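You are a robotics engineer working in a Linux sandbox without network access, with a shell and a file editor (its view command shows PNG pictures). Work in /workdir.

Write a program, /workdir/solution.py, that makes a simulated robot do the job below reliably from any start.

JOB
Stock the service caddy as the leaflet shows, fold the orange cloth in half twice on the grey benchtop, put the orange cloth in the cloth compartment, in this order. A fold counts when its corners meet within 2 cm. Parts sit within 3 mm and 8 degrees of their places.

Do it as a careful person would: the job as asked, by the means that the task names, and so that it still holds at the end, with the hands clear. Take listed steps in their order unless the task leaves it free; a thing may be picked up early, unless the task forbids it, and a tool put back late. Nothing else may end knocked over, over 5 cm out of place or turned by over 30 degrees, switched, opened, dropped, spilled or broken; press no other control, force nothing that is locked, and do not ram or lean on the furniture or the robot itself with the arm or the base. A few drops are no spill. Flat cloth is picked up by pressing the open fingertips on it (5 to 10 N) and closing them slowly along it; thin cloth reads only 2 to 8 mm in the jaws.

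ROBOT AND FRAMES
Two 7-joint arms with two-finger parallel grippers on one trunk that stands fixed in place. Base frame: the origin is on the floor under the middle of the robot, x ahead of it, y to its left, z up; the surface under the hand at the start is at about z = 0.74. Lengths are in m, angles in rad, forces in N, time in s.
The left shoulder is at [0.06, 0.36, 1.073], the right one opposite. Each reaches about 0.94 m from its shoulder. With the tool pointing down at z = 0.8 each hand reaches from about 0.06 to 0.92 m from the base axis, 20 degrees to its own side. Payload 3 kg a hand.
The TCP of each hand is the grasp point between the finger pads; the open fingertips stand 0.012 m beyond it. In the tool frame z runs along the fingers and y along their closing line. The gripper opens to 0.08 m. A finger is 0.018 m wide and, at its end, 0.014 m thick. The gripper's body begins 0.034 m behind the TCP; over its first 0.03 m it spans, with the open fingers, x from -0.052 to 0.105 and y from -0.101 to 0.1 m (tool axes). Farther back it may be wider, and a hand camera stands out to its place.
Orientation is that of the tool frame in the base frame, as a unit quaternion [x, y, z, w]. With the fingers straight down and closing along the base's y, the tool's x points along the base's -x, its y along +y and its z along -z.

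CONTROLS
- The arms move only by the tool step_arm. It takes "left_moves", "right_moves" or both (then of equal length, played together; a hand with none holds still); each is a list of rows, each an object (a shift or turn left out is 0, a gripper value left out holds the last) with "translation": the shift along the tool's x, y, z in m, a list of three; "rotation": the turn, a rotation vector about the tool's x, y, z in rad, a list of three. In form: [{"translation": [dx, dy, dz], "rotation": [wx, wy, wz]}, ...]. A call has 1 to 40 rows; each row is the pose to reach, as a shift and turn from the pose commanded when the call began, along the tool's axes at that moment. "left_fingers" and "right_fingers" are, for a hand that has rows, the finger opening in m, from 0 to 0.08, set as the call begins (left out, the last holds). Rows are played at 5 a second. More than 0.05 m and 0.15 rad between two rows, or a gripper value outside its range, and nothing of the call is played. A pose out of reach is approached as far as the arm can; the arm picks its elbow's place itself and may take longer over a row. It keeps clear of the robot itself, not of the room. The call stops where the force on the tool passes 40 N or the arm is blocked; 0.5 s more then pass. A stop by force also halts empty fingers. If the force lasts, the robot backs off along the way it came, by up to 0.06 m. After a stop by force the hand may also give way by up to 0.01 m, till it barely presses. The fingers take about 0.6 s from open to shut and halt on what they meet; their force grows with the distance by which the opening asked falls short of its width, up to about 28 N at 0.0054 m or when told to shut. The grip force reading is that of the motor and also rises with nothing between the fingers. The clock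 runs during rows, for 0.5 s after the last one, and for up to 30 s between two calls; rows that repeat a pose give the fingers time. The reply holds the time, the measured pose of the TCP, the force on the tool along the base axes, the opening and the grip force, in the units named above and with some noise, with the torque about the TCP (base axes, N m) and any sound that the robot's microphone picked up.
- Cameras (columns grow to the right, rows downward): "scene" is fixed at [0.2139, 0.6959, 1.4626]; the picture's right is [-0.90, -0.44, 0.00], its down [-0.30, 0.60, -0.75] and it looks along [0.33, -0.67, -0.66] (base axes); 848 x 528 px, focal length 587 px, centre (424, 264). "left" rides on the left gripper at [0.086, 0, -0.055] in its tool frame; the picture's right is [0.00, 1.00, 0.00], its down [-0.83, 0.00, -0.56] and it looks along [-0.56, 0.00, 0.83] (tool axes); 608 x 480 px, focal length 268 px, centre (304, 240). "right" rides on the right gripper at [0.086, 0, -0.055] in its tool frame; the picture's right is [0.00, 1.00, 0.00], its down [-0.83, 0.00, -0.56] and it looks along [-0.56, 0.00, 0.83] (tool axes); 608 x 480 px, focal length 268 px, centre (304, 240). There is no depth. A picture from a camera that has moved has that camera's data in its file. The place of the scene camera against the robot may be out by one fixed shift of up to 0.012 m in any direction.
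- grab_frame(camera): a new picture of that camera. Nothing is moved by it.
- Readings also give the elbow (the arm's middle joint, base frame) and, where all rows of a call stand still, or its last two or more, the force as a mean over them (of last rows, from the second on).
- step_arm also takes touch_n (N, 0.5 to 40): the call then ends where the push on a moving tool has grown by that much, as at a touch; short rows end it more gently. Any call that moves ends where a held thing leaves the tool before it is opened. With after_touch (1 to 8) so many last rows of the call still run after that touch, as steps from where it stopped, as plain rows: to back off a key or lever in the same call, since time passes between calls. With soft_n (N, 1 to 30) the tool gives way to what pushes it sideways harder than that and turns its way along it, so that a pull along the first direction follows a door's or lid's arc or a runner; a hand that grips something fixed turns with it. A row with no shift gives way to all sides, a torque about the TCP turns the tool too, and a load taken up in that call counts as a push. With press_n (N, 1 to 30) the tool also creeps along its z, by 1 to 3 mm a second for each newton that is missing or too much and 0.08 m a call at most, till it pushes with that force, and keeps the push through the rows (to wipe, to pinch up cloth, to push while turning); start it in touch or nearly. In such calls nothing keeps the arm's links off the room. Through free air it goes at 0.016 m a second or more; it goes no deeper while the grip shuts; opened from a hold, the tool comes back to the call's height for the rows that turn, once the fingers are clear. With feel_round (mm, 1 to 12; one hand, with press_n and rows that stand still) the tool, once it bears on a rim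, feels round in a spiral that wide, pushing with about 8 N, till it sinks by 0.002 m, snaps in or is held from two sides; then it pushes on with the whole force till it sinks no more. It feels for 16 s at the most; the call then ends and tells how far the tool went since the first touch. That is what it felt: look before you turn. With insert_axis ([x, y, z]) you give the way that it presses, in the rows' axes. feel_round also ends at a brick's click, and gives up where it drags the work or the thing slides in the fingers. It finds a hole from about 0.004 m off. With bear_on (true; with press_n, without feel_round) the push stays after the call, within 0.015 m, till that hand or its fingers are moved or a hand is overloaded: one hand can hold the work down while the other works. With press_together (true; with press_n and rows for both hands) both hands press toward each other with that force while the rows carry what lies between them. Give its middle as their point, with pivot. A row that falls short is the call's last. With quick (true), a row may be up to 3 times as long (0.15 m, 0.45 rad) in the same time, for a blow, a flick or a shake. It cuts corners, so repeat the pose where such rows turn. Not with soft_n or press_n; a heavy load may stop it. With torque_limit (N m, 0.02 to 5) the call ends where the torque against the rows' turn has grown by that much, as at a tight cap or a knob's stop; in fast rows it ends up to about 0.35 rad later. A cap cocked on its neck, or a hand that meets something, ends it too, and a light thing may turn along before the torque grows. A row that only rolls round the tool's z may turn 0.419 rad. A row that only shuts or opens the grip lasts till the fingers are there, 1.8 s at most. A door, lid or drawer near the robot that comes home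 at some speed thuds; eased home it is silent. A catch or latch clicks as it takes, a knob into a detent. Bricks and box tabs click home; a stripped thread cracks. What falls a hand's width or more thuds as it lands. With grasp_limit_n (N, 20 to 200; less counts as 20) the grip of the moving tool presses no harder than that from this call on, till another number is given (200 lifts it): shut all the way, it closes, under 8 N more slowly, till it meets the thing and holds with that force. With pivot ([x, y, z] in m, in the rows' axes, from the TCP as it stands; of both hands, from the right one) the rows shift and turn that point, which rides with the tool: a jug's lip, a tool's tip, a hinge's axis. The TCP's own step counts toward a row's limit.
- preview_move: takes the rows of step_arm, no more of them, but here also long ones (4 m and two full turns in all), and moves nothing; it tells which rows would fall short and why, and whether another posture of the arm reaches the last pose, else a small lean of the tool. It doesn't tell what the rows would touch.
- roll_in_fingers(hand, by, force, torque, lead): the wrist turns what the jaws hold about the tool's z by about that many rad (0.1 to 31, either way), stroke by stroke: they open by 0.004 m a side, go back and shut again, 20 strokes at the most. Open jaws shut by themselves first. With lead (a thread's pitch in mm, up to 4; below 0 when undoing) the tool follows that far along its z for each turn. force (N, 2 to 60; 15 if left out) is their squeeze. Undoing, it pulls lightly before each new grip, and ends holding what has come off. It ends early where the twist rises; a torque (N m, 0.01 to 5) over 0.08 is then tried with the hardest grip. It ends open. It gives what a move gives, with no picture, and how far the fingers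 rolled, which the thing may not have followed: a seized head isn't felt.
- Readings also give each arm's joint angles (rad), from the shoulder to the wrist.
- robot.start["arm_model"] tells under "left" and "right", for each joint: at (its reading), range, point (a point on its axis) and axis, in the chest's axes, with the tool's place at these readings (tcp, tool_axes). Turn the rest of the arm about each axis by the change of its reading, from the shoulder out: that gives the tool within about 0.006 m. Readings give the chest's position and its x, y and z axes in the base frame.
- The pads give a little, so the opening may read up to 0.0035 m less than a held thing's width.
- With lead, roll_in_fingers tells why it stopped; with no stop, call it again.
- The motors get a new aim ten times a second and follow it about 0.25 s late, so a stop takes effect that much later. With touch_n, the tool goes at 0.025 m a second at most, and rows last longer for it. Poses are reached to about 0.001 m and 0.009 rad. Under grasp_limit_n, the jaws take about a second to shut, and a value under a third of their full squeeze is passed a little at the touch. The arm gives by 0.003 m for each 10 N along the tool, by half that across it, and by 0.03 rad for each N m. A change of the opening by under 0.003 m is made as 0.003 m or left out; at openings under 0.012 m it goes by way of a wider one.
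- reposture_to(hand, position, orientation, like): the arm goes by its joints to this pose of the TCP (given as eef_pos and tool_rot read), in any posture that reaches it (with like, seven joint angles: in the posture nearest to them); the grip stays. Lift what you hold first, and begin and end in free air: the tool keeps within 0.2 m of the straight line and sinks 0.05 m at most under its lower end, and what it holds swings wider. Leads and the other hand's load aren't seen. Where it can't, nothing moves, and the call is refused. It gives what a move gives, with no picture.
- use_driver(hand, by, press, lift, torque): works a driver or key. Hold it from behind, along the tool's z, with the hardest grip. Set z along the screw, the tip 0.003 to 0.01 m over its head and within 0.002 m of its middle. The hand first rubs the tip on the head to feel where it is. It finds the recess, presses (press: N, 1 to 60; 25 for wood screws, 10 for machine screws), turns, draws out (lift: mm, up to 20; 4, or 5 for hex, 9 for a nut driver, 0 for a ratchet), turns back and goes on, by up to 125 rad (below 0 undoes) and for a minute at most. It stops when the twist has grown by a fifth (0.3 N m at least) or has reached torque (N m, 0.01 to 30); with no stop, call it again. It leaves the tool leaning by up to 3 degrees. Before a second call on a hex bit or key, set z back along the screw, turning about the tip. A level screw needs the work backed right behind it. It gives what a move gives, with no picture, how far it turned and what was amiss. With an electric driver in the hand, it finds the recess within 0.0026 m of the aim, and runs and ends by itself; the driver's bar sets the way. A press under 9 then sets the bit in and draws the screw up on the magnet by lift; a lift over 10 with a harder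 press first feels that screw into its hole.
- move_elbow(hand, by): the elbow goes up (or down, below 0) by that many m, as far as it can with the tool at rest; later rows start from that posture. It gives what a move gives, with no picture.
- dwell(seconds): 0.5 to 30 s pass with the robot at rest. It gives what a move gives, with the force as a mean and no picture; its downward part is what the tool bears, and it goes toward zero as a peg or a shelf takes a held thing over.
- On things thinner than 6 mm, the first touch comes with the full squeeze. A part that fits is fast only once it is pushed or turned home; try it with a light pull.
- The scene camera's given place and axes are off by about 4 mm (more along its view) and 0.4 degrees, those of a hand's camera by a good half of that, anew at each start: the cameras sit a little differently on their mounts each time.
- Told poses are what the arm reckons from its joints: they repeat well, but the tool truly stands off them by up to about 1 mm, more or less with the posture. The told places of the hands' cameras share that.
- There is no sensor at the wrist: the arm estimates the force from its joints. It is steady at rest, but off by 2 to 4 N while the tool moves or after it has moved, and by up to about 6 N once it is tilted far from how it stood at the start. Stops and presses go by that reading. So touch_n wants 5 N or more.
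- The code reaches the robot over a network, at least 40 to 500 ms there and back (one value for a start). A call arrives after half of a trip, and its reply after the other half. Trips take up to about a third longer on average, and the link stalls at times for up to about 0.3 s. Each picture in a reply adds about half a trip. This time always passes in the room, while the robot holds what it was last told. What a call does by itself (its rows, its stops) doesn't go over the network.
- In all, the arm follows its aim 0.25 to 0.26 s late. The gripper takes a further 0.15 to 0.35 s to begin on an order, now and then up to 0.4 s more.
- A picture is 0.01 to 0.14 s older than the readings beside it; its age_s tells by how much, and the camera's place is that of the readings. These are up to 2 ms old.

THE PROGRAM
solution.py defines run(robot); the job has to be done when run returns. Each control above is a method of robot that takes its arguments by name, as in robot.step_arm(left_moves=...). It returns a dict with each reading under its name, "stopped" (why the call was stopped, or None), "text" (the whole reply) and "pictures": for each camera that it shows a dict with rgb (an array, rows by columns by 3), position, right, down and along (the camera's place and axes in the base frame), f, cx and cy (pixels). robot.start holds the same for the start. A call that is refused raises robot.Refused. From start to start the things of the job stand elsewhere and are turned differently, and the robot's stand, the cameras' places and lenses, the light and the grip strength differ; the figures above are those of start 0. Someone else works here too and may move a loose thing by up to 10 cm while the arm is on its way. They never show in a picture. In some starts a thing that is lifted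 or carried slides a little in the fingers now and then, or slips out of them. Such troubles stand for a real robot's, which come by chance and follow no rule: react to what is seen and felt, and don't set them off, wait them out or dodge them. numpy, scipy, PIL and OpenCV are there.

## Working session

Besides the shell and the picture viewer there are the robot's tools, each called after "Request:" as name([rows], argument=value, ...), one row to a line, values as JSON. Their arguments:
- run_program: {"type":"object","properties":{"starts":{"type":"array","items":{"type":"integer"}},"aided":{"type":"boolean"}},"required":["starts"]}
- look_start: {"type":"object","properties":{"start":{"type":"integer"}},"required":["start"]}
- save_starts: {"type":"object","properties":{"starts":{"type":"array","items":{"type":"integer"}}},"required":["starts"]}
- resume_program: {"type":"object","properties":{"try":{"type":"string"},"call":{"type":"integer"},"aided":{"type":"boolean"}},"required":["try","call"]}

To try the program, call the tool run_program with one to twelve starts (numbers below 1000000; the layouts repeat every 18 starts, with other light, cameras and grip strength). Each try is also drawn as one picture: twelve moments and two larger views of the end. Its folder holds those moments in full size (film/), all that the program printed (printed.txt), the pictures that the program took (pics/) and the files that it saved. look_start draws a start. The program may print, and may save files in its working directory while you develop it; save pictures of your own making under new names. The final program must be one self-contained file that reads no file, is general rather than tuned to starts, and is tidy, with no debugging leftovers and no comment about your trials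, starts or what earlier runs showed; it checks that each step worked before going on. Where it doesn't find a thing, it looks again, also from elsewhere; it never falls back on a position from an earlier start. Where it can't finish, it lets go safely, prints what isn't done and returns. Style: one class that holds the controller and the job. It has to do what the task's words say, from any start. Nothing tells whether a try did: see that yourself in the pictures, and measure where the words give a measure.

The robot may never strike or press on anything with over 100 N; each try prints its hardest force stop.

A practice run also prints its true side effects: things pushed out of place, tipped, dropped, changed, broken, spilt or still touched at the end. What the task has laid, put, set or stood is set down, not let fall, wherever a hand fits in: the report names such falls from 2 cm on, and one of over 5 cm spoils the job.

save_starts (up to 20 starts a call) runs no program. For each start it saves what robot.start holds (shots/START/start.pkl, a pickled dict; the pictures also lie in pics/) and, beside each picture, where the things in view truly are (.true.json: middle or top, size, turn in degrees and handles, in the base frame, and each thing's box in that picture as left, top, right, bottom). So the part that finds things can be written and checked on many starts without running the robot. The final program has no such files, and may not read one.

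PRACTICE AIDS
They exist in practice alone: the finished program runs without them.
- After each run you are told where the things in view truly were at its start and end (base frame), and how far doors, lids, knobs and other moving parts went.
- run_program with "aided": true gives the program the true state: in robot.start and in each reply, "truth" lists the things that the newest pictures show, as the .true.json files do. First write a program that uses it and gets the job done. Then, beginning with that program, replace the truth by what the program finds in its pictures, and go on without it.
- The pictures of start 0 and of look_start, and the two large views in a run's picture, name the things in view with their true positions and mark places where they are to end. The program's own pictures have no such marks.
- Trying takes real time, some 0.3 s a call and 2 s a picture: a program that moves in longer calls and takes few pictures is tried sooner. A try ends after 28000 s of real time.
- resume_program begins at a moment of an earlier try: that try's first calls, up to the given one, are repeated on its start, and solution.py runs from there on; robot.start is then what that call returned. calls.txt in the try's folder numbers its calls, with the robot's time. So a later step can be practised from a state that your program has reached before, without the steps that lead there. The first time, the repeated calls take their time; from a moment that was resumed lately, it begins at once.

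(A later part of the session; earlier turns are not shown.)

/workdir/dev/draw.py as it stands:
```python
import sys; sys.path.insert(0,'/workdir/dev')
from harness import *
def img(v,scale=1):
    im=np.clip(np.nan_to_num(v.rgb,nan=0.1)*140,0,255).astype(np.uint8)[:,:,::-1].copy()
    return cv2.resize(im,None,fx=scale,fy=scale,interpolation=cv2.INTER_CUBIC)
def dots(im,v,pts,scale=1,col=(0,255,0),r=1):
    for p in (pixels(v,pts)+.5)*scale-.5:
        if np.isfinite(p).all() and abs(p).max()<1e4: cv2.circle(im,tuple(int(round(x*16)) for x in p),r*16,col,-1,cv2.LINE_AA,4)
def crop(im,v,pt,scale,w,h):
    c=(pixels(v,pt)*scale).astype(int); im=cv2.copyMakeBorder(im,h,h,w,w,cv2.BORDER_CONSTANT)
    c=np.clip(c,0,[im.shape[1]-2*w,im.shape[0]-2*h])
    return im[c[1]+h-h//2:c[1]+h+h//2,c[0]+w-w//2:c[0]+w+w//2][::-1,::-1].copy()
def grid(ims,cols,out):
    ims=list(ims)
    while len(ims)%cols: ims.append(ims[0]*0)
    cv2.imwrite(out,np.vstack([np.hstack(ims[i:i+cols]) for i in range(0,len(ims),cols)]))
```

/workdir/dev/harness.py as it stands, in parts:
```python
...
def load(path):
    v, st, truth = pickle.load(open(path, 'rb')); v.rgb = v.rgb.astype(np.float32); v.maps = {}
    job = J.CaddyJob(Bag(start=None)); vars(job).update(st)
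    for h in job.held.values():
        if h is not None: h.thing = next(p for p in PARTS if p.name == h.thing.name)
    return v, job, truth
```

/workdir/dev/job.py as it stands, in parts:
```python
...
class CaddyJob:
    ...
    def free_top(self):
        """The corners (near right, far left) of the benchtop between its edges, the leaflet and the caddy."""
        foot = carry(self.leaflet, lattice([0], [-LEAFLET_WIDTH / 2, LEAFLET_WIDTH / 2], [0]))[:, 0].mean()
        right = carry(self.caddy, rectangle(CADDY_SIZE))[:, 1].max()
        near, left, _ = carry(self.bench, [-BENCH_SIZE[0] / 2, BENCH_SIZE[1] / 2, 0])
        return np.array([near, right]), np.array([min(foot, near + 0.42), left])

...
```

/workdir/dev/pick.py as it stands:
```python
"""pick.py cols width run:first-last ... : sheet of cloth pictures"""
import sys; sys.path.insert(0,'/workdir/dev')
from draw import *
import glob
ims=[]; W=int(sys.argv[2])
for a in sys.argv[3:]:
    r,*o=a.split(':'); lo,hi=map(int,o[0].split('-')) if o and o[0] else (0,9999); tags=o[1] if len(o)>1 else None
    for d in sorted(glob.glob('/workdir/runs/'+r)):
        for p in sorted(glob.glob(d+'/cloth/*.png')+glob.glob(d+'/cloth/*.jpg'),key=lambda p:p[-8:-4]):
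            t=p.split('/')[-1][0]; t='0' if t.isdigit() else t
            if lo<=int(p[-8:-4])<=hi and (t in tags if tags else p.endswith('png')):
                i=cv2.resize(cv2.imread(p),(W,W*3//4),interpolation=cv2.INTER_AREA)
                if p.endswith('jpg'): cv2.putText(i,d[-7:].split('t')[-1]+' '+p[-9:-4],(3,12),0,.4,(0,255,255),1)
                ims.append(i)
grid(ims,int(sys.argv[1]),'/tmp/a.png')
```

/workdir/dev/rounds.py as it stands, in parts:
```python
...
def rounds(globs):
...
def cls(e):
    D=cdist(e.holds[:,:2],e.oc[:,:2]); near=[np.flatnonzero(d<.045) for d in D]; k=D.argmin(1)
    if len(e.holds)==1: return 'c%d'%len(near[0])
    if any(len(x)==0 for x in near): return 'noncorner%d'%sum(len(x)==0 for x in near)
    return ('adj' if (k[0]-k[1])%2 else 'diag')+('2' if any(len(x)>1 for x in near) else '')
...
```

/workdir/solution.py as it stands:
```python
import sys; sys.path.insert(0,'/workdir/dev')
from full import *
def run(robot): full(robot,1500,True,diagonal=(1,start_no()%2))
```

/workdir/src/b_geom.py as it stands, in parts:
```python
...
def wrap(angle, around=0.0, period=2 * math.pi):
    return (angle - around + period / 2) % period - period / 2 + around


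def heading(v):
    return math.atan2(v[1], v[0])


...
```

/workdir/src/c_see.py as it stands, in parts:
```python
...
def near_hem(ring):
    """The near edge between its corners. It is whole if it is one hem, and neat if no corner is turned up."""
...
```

```bash
cd /workdir/runs; grep -v "  \. \|TRUE" 061_start44/log.txt | sed -n '12,200p' | cut -c1-210 | grep -v "hanging_spot\|free_top\|keep_hold\|release\|trail\| hang \| pinch \|PLAN\|see_cloth\|see_compart" | head -60
```

```text
  24   45.8 survey -> None  cpu 6.7
  24   45.8 >> scan
  30   56.5 scan -> None {'white': '1', 'black': '1', 'green': '2', 'brown': '1', 'yellow': '1', 'purple': '4', 'blue': '1', 'red': '1'} cpu 5.7
  30   56.5 >> stock white
  30   56.5 >> pick white
  30   56.5 choose_grasp white -> {hand=right pose=[0.3503, 0.1865, 0.7901, 0.3877, -0.0, 0.0] opening=0.0438 width=0.0278 cost=0.0654 slant=0 inserts=True}  
  33   71.5 measure white -> True [[0.3492 0.1862 0.7401] yaw 0.0 tilt 0.0] ERR [ 0.2 -0.8  0.1]  
  37   80.6 draw_in right -> None  
  37   80.6 pick white -> {hand=right pose=[0.3492, 0.1862, 0.7901, 0.3877, -0.0, 0.0] opening=0.0438 width=0.0278 cost=0.0654 slant=0 inserts=True}  
  37   80.6 >> insert white
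  37   80.6 socket_yaw white -> 1.5708  
  39   85.3 measure_held right -> 0.8929 inhand [ 0.0002 -0.0004  0.0493] lean -0.003 ERR [ 0.6  0.5 -0.3] ttilt 1 
  39   85.3 socket_yaw white -> 1.5708  
  43   94.6 insert white -> True  
  44   94.6 stock white -> None  cpu 1.4
  44   94.6 >> stock black
  44   94.6 >> pick black
  44   94.6 choose_grasp black -> {hand=right pose=[0.478, 0.2233, 0.7881, 1.4719, -0.0, 0.0] opening=0.0313 width=0.0153 cost=0.2256 slant=0 inserts=True}  
  46  101.0 measure black -> True [[0.4769 0.2236 0.7401] yaw -6.0 tilt 0.0] ERR [-0.1 -0.4  0.7] 0.0 
  50  109.2 draw_in right -> None  
  50  109.2 pick black -> {hand=right pose=[0.4769, 0.2236, 0.7881, 1.4662, -0.0, 0.0] opening=0.0313 width=0.0153 cost=0.2256 slant=0 inserts=True}  
  50  109.2 >> insert black
  50  109.2 socket_yaw black -> 1.5684  
  51  113.4 insert black -> False  
  51  113.4 >> scan
  58  128.0 scan -> None {'black': 'L301', 'green': '2', 'brown': '1', 'yellow': '2', 'purple': '2', 'blue': '1', 'red': '1'} cpu 10.1
  58  128.0 search black 0 -> None  cpu 10.1
  61  145.2 measure black -> False  cpu 1.6
  61  145.2 inspect black -> None  cpu 1.7
  63  151.9 check_socket black -> False  
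  63  151.9 >> scan
  79  184.3 scan -> None {'black': 'L3', 'green': '1', 'brown': '1', 'yellow': '1', 'purple': '2', 'blue': '1', 'red': '1'} cpu 36.9
  79  184.3 search black 1 -> None  cpu 37.0
  81  217.7 measure black -> True [[ 0.576  -0.1423  0.7466] yaw -64.8 tilt 90.0] axis [ 0.43 -0.9   0.  ] ERR [ 0.6 -0.1 -1.4] ttilt 90 
  81  217.7 inspect black -> None [[ 0.576  -0.1423  0.7466] yaw -64.8 tilt 90.0] axis [ 0.43 -0.9   0.  ] ERR [ 0.6 -0.1 -1.4] ttilt 90 
  81  217.7 >> pick black
  81  217.7 choose_grasp black -> {hand=left pose=[0.5965, -0.1857, 0.7571, -0.8303, 0.2, 0.3] opening=0.0523 width=0.0293 cost=6.0571 slant=0.6000 inserts=False}  cpu 2.2
  84  230.4 measure black -> True [[ 0.5756 -0.1432  0.7471] yaw -64.8 tilt 90.0] axis [ 0.43 -0.9   0.  ] ERR [ 0.2 -1.  -0.9] ttilt 90 
  87  237.1 pick black -> None  cpu 2.8
  89  245.5 unwound right [-1.148 -0.499  1.419  2.19   0.55   1.347 -0.024] [0.192, -0.052, 0.197, 2.22, 0.106, 1.204, 0.34] [ 0.4874 -0.1667  1.0238 -0.0026 -0.2467 -0.0043] None
 100  277.2 shift_cloth -> True  
 100  277.2 >> scan
 107  292.8 scan -> None {'black': 'L133', 'green': '2', 'brown': '1', 'yellow': '2', 'purple': '1', 'blue': '1', 'red': '1'} cpu 7.5
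 107  292.8 search black 2 -> None  cpu 8.1
 110  309.0 measure black -> False  cpu 1.8
 110  309.0 inspect black -> None  cpu 1.9
 110  309.0 >> scan
 126  344.2 scan -> None {'black': 'L3', 'green': '1', 'brown': '1', 'yellow': '1', 'purple': '2', 'blue': '1', 'red': '1'} cpu 42.0
 126  344.2 search black 3 -> None  cpu 42.0
 128  377.6 measure black -> True [[ 0.5757 -0.1423  0.7465] yaw -64.8 tilt 90.0] axis [ 0.43 -0.9   0.  ] ERR [ 0.3 -0.2 -1.5] ttilt 90 
 128  377.6 inspect black -> None [[ 0.5757 -0.1423  0.7465] yaw -64.8 tilt 90.0] axis [ 0.43 -0.9   0.  ] ERR [ 0.3 -0.2 -1.5] ttilt 90 
 128  377.6 >> pick black
 128  377.6 choose_grasp black -> {hand=left pose=[0.5961, -0.1858, 0.7571, -0.8309, 0.4, 0.3] opening=0.0603 width=0.0293 cost=6.0698 slant=0.6000 inserts=False}  cpu 2.4
 131  390.6 measure black -> True [[ 0.5757 -0.1433  0.7474] yaw -64.8 tilt 90.0] axis [ 0.43 -0.91  0.  ] ERR [ 0.3 -1.2 -0.6] ttilt 90 
 134  397.5 pick black -> None  cpu 3.0
 146  437.3 shift_cloth -> True  
 146  437.3 >> scan
 153  452.4 scan -> None {'black': 'L299', 'green': '2', 'brown': '1', 'yellow': '2', 'purple': '1', 'blue': '1', 'red': '1'} cpu 7.4
 153  452.4 search black 4 -> None  cpu 7.9
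 156  467.7 measure black -> False  cpu 1.9
```

View /workdir/runs/061_start44/film/11_701s.png

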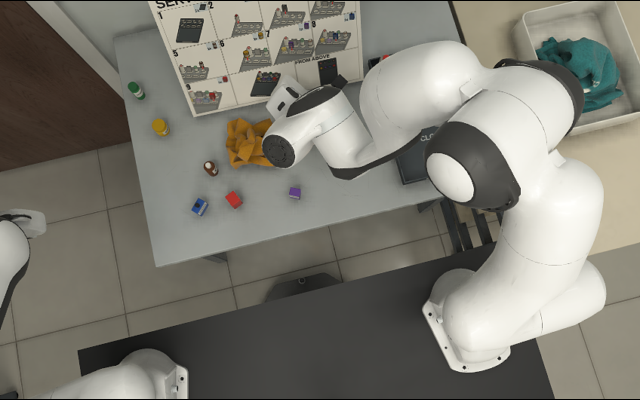

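```bash
cd /workdir/runs; grep "^ *\(5[01]\|8[3-7]\|13[2-4]\) .* \. " 061_start44/log.txt | cut -c1-250; cd ../dev; python3 - <<'E'
from full import *
v,job,T=load('/workdir/runs/061_start44/views/0084.pkl'); print(job.free_top(), job.leaflet[:3,3], T['black battery pack'])
cv2.imwrite('/tmp/a.png',np.clip(np.nan_to_num(v.rgb)*160,0,255).astype(np.uint8)[::-1,::-1,::-1])
E
grep -n "def leaflet_distance" -A9 ../src/b_geom.py
```

```text
  50  109.2   . 4r r[0.4767, 0.163, 0.8034] w0.0155 F[-0.6, 0.5, -2.0]   
  51  113.4   . 19r r[0.6215, -0.3366, 0.8837] w0.0 F[-1.4, -0.6, -2.0]  STOP the held thing left the tool; the commanded  ['heard:thud']
  83  230.4   . 20r l[0.5765, -0.1878, 0.8099] w0.0521 F[2.2, -0.1, -0.8] {'left_fingers': 0.0523}  
  85  232.8   . 2r l[0.5799, -0.1891, 0.8018] w0.0521 F[0.7, 0.8, -1.1]   
  86  235.6   . 10r l[0.5933, -0.1866, 0.7652] w0.0521 F[-1.7, 1.5, 0.2] M[-0.11, -0.26, 0.05] Z[-199.  287.] {'touch_n': 10} STOP changed by as much as was asked; the command 
  87  237.1   . 3r l[0.5757, -0.1903, 0.8107] w0.0521 F[-0.1, 0.4, -0.8]   
 132  393.1   . 3r l[0.5737, -0.1833, 0.7995] w0.0601 F[-1.9, 0.8, 0.0]   
 133  396.0   . 10r l[0.5915, -0.1861, 0.7664] w0.0601 F[0.4, -0.7, -1.0] M[0.0, -0.05, 0.23] Z[-392.  271.] {'touch_n': 10} STOP changed by as much as was asked; the command 
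 134  397.5   . 3r l[0.5686, -0.1813, 0.8072] w0.0601 F[0.9, 0.1, -1.2]   
(array([ 0.302 , -0.3022]), array([0.626 , 0.2928])) [ 0.626  -0.0707  0.7401] {'name': 'black battery pack', 'centre': [0.588, -0.169, 0.748], 'size': [0.03, 0.016, 0.059], 'yaw': -155.0, 'tilt': 90, 'foot_top_z': [0.74, 0.756]}
141:def leaflet_distance(matrix, points):
142-    """Distance from the leaflet with its stand, whose origin is the middle of its foot."""
143-    x, y, z = ((points - matrix[:3, 3]) @ matrix[:3, :3]).T
144-    slope = unit(np.subtract(LEAFLET_TOP, LEAFLET_FOOT))
145-    front = np.maximum(z * slope[0] - x * slope[1], -x)
146-    gaps = np.c_[np.maximum.reduce([front, z - LEAFLET_TOP[1], x - LEAFLET_DEPTH]), np.abs(y) - LEAFLET_WIDTH / 2]
147-    return np.linalg.norm(np.maximum(gaps, 0), axis=1) + np.minimum(gaps.max(1), 0)
148-
149-
150-# ---------------------------------------------------------------- the arm's shape
```

View /tmp/a.png

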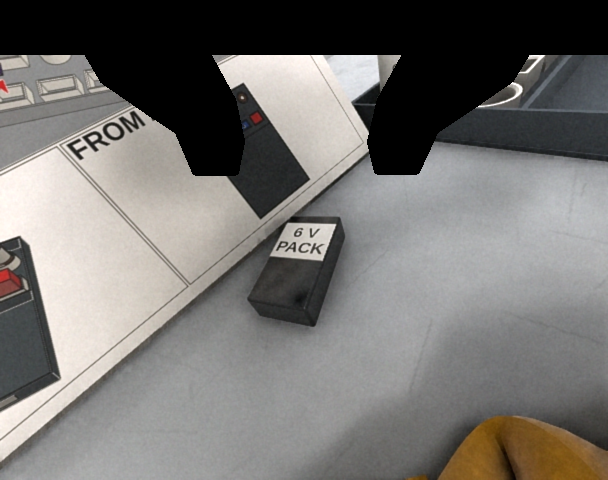

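```bash
cd /workdir/dev; cat > v8.py <<'E'
from rounds import *
import collections
R=[e for e in rounds(['047_*','048_*','05*','061_*']) if e.kind and e.next is not None and e.next.ring is not None]
def res(e): return '!' if e.slip else 'W' if near_hem(e.next.ring).whole else 'o' if e.next.op>.55 else 'x'
def tab(name,es,key):
    C=collections.defaultdict(collections.Counter)
    for e in es: C[key(e)][res(e)]+=1
    print(name,' | '.join(f"{k}: "+' '.join(f'{r}{C[k][r]}' for r in 'Wox!') for k in sorted(C)))
P=[e for e in R if e.kind=='pair']; A=[e for e in P if cls(e) in('adj','adj2')]
def ang(e):
    h=e.holds; return max(abs(wrap(h[i,2]-heading(h[1-i,:2]-h[i,:2]))) for i in (0,1))
def sgn(e):
    h=e.holds; a=[wrap(h[i,2]-heading(h[1-i,:2]-h[i,:2])) for i in (0,1)]; return 'flat' if a[0]*a[1]<0 else 'twist'
tab('cls',P,cls)
tab('angle',A,lambda e:round(ang(e)*2.5)/2.5)
tab('sign',A,sgn)
tab('wmax',A,lambda e:min(4,round(max(e.w[-2:] or [0])*2)/2))
tab('wmin',A,lambda e:min(4,round(min(e.w[-2:] or [0])*2)/2))
tab('stretch',A,lambda e:int((e.s or 0)/20)*20)
tab('dist',A,lambda e:round(cdist(e.holds[:,:2],e.oc[:,:2]).min(1).max()*100))
tab('open',A,lambda e:round(e.op*10))
C=collections.defaultdict(collections.Counter)
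for e in P:
    if e.prev and e.prev.kind: C[(e.prev.kind[0]+':'+cls(e.prev)[:4] if not e.prev.slip else 'slip')][cls(e)[:4]+('W' if res(e)=='W' else '')]+=1
for k in sorted(C): print(k,dict(C[k].most_common()))
E
python3 v8.py
```

```text
cls adj: W39 o21 x19 !14 | adj2: W11 o3 x15 !6 | diag: W1 o0 x56 !0 | diag2: W0 o0 x11 !2 | noncorner1: W3 o2 x30 !0 | noncorner2: W0 o0 x3 !0
angle 0.4: W5 o1 x1 !3 | 0.8: W29 o15 x13 !10 | 1.2: W14 o4 x16 !6 | 1.6: W2 o3 x4 !1 | 2.0: W0 o1 x0 !0
sign flat: W46 o23 x33 !20 | twist: W4 o1 x1 !0
wmax 0.0: W0 o0 x0 !1 | 2.0: W14 o3 x3 !4 | 2.5: W18 o6 x14 !9 | 3.0: W7 o9 x3 !2 | 3.5: W4 o1 x5 !2 | 4: W7 o5 x9 !2
wmin 0.0: W6 o5 x0 !1 | 0.5: W1 o0 x1 !0 | 1.0: W1 o0 x5 !1 | 1.5: W8 o0 x7 !7 | 2.0: W24 o5 x6 !6 | 2.5: W9 o10 x11 !4 | 3.0: W0 o3 x3 !1 | 4: W1 o1 x1 !0
stretch 0: W0 o0 x0 !8 | 160: W0 o0 x1 !0 | 180: W2 o4 x8 !0 | 200: W11 o11 x9 !0 | 220: W24 o4 x4 !2 | 240: W12 o3 x4 !2 | 260: W1 o2 x0 !4 | 280: W0 o0 x1 !3 | 300: W0 o0 x0 !1 | 360: W0 o0 x1 !0 | 380: W0 o0 x6 !0
dist 2: W6 o0 x4 !5 | 3: W42 o21 x25 !12 | 4: W2 o3 x5 !3
open 2: W3 o1 x3 !1 | 3: W8 o7 x12 !3 | 4: W12 o5 x9 !8 | 5: W10 o5 x4 !1 | 6: W10 o3 x1 !2 | 7: W5 o1 x2 !3 | 8: W2 o2 x3 !2
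h:adj {'adj': 6, 'adjW': 3, 'nonc': 1}
h:nonc {'diag': 1}
m:adj {'adjW': 1}
m:nonc {'adjW': 2, 'diag': 2, 'adj': 1, 'adj2': 1}
p:adj {'adj': 8, 'adjW': 7, 'diag': 5, 'nonc': 2, 'adj2W': 1}
p:adj2 {'adj': 3, 'adjW': 3, 'diag': 3}
p:diag {'adj': 14, 'adjW': 13, 'adj2': 12, 'adj2W': 5, 'nonc': 3, 'diag': 2, 'diagW': 1}
p:nonc {'adj': 8, 'diag': 5, 'adjW': 5, 'nonc': 4, 'adj2': 2, 'adj2W': 1}
slip {'diag': 12, 'nonc': 6, 'adj2': 6, 'adjW': 3, 'adj2W': 2, 'noncW': 1, 'adj': 1}
t:c0 {'nonc': 5, 'diag': 4, 'adj': 1}
t:c1 {'diag': 30, 'nonc': 13, 'adj': 10, 'adj2W': 2, 'noncW': 2, 'adjW': 1, 'adj2': 1}
t:c2 {'diag': 3, 'adj': 2, 'adjW': 1, 'adj2': 1}
t:c3 {'adj2': 1, 'diag': 1}
```

```bash
cd /workdir/runs; grep -B1 "out of reach" 061_start46/log.txt | cut -c1-330 | sed 's/F\[[^]]*\]//g' | head -9; grep -B9 -A1 "hand_over.*False" 061_start46/log.txt | cut -c1-190 | sed 's/F\[[^]]*\]//g'; grep -h "#jut\|#j[0-9-]" 061_*/log.txt | awk '{printf "%s %s; ",$3,$4}'; echo; grep -A12 "def run" 057_start39/solution.py | cut -c1-200; cd ../dev; python3 pick.py 4 380 061_start43:600-637:a 061_start52:500-600:a 061_start45:250-400:b 061_start49:250-400:b
```

```text
 187  390.7   . 4r r[0.4335, -0.0278, 0.7789] w0.04  {'right_fingers': 0.04}  
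 188  392.0   . 5r r[0.4332, -0.0282, 0.8447] w0.04    ['right hand out of reach, appro:row 3 (row 3: the arm would meet the other arm; short by 0.012 m and 0.035 rad)']
 189  393.2 raise_elbow right -> None  
 190  394.0   . 2r r[0.433, -0.0281, 0.846] w0.04    ['right hand out of reach, appro:row 1 (row 1: the arm would meet the other arm; short by 0.038 m and 0.087 rad)']
 191  395.1 raise_elbow right -> None  
 192  395.9   . 2r r[0.433, -0.028, 0.8459] w0.04    ['right hand out of reach, appro:row 1 (row 1: the arm would meet the other arm; short by 0.033 m and 0.07 rad)']
 193  396.9 raise_elbow right -> None  
 194  397.8   . 2r r[0.433, -0.028, 0.8459] w0.04    ['right hand out of reach, appro:row 1 (row 1: the arm would meet the other arm; short by 0.033 m and 0.07 rad)']
 508 1305.0 #jut 20
 509 1308.0   . 7r r[0.3803, -0.5939, 1.0001] w0.08    
 510 1312.2   . 14r l[0.3828, 0.3018, 0.7389] w0.0699  {'left_fingers': 0.07}  
 511 1314.6   . 5r l[0.3819, 0.2626, 0.7393] w0.0699  M[0.54, 0.01, -0.4] Z[   -1. -1000.] {'touch_n': 12}  
 512 1317.5   . 5r l[0.3821, 0.2622, 0.7407] w0.003  {'left_fingers': 0.0}  
 512 1317.5 #w3.0
 512 1317.5 clamp [[0.4574, 0.2641], [0.3079, 0.2645], [0.3068, 0.1218], [0.4496, 0.1157]] -> {end=[0.3827, 0.2643] edge=[0.3825, 0.244] way=[-0.0077, -1.0] leaf=0.0138}  
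 513 1323.9   . 28r l[0.419, 0.0295, 1.0072] w0.003    
 514 1328.5   . 20r r[0.421, -0.109, 0.9585] w0.08  {'right_fingers': 0.08}  
 514 1328.5 hand_over {end=[0.3827, 0.2643] edge=[0.3825, 0.244] way=[-0.0077, -1.0] leaf=0.0138} -> False  
 514 1328.5 stow [[0.4574, 0.2641], [0.3079, 0.2645], [0.3068, 0.1218], [0.4496, 0.1157]] -> False OC [[0.441, 0.078, 0.858], [0.424, 0.083, 0.857], [0.402, 0.082, 0.855], [0.398, 0.079, 0.8
#jut 20; #j10 L20; #j28 L20; #jut 17; #j16 L17; #j18 L17; #j22 L17; #jut 20; #jut 17; #j9 L19; #j23 L19; #jut 22; #jut 17; #j8 L20; #j27 L20; #jut 18; #jut 10; #j12 L16; #j24 L16; #jut 20; #jut 17; #j5 L10; #j28 L10; #jut 21; #j8 L14; #j25 L14; #jut 22; 
def run(robot):
    job=restore(robot,'056',QC); instrument(job)
    def go():
        job.see_compartment(); o=OC(job); c=o[np.argsort(o[:,2])][:3].mean(0); print(rel(job))
        mid=carry(job.caddy,np.r_[COMPARTMENT_MIDDLE,0]); inward=np.r_[np.sign(mid-c)[:2],0]
        for ins,force,rows in ((.022,5,3),(.008,5,3),(.016,12,10)):
            p=pose_at(job.over(c+inward*ins,.012),0.8)
            job.travel('right',shifted(p,UP*.04+inward*.015),0.0)
            job.move({'right':[shifted(p,UP*.008+inward*.01),p]},.01)
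            job.move({'right':[shifted(p,UP*-.008)]},.004,touch_n=6)
            job.grip({'right':0},rows,press_n=force)
            job.move({'right':[shifted(p,UP*.05)]},.01)
            closeup(job,'right',c,(0,),'e'); print(rel(job))
```

View /tmp/a.png

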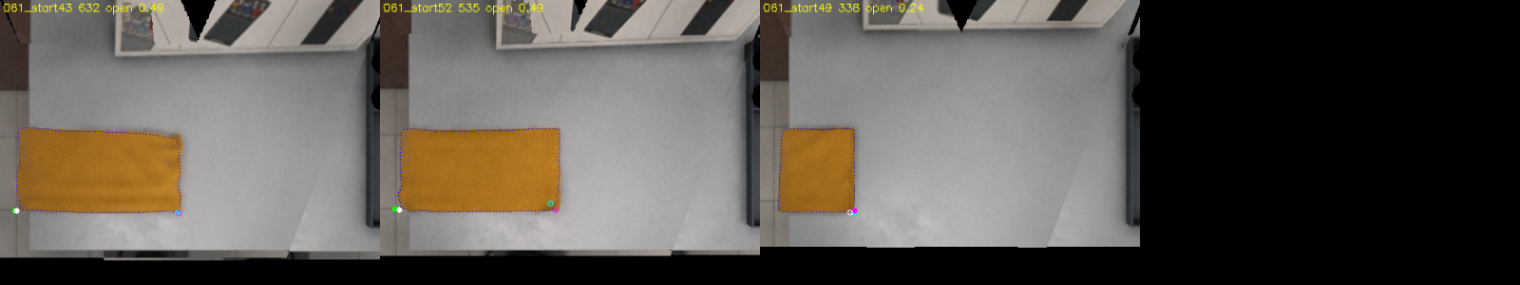

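```bash
cd /workdir; wc -l src/*.py; cat dev/build.sh; cat solution.py
```

```text
   104 src/a_head.py
   239 src/b_geom.py
   416 src/c_see.py
   281 src/d_ctrl.py
   472 src/e_parts.py
   473 src/f_cloth.py
    36 src/z_run.py
  2021 total
#!/bin/bash
cat /workdir/src/*.py > /workdir/dev/job.py
grep -v '^ *self\.log(' /workdir/dev/job.py > /workdir/dev/final.py
import sys; sys.path.insert(0,'/workdir/dev')
from full import *
def run(robot): full(robot,1500,True,diagonal=(1,start_no()%2))
```

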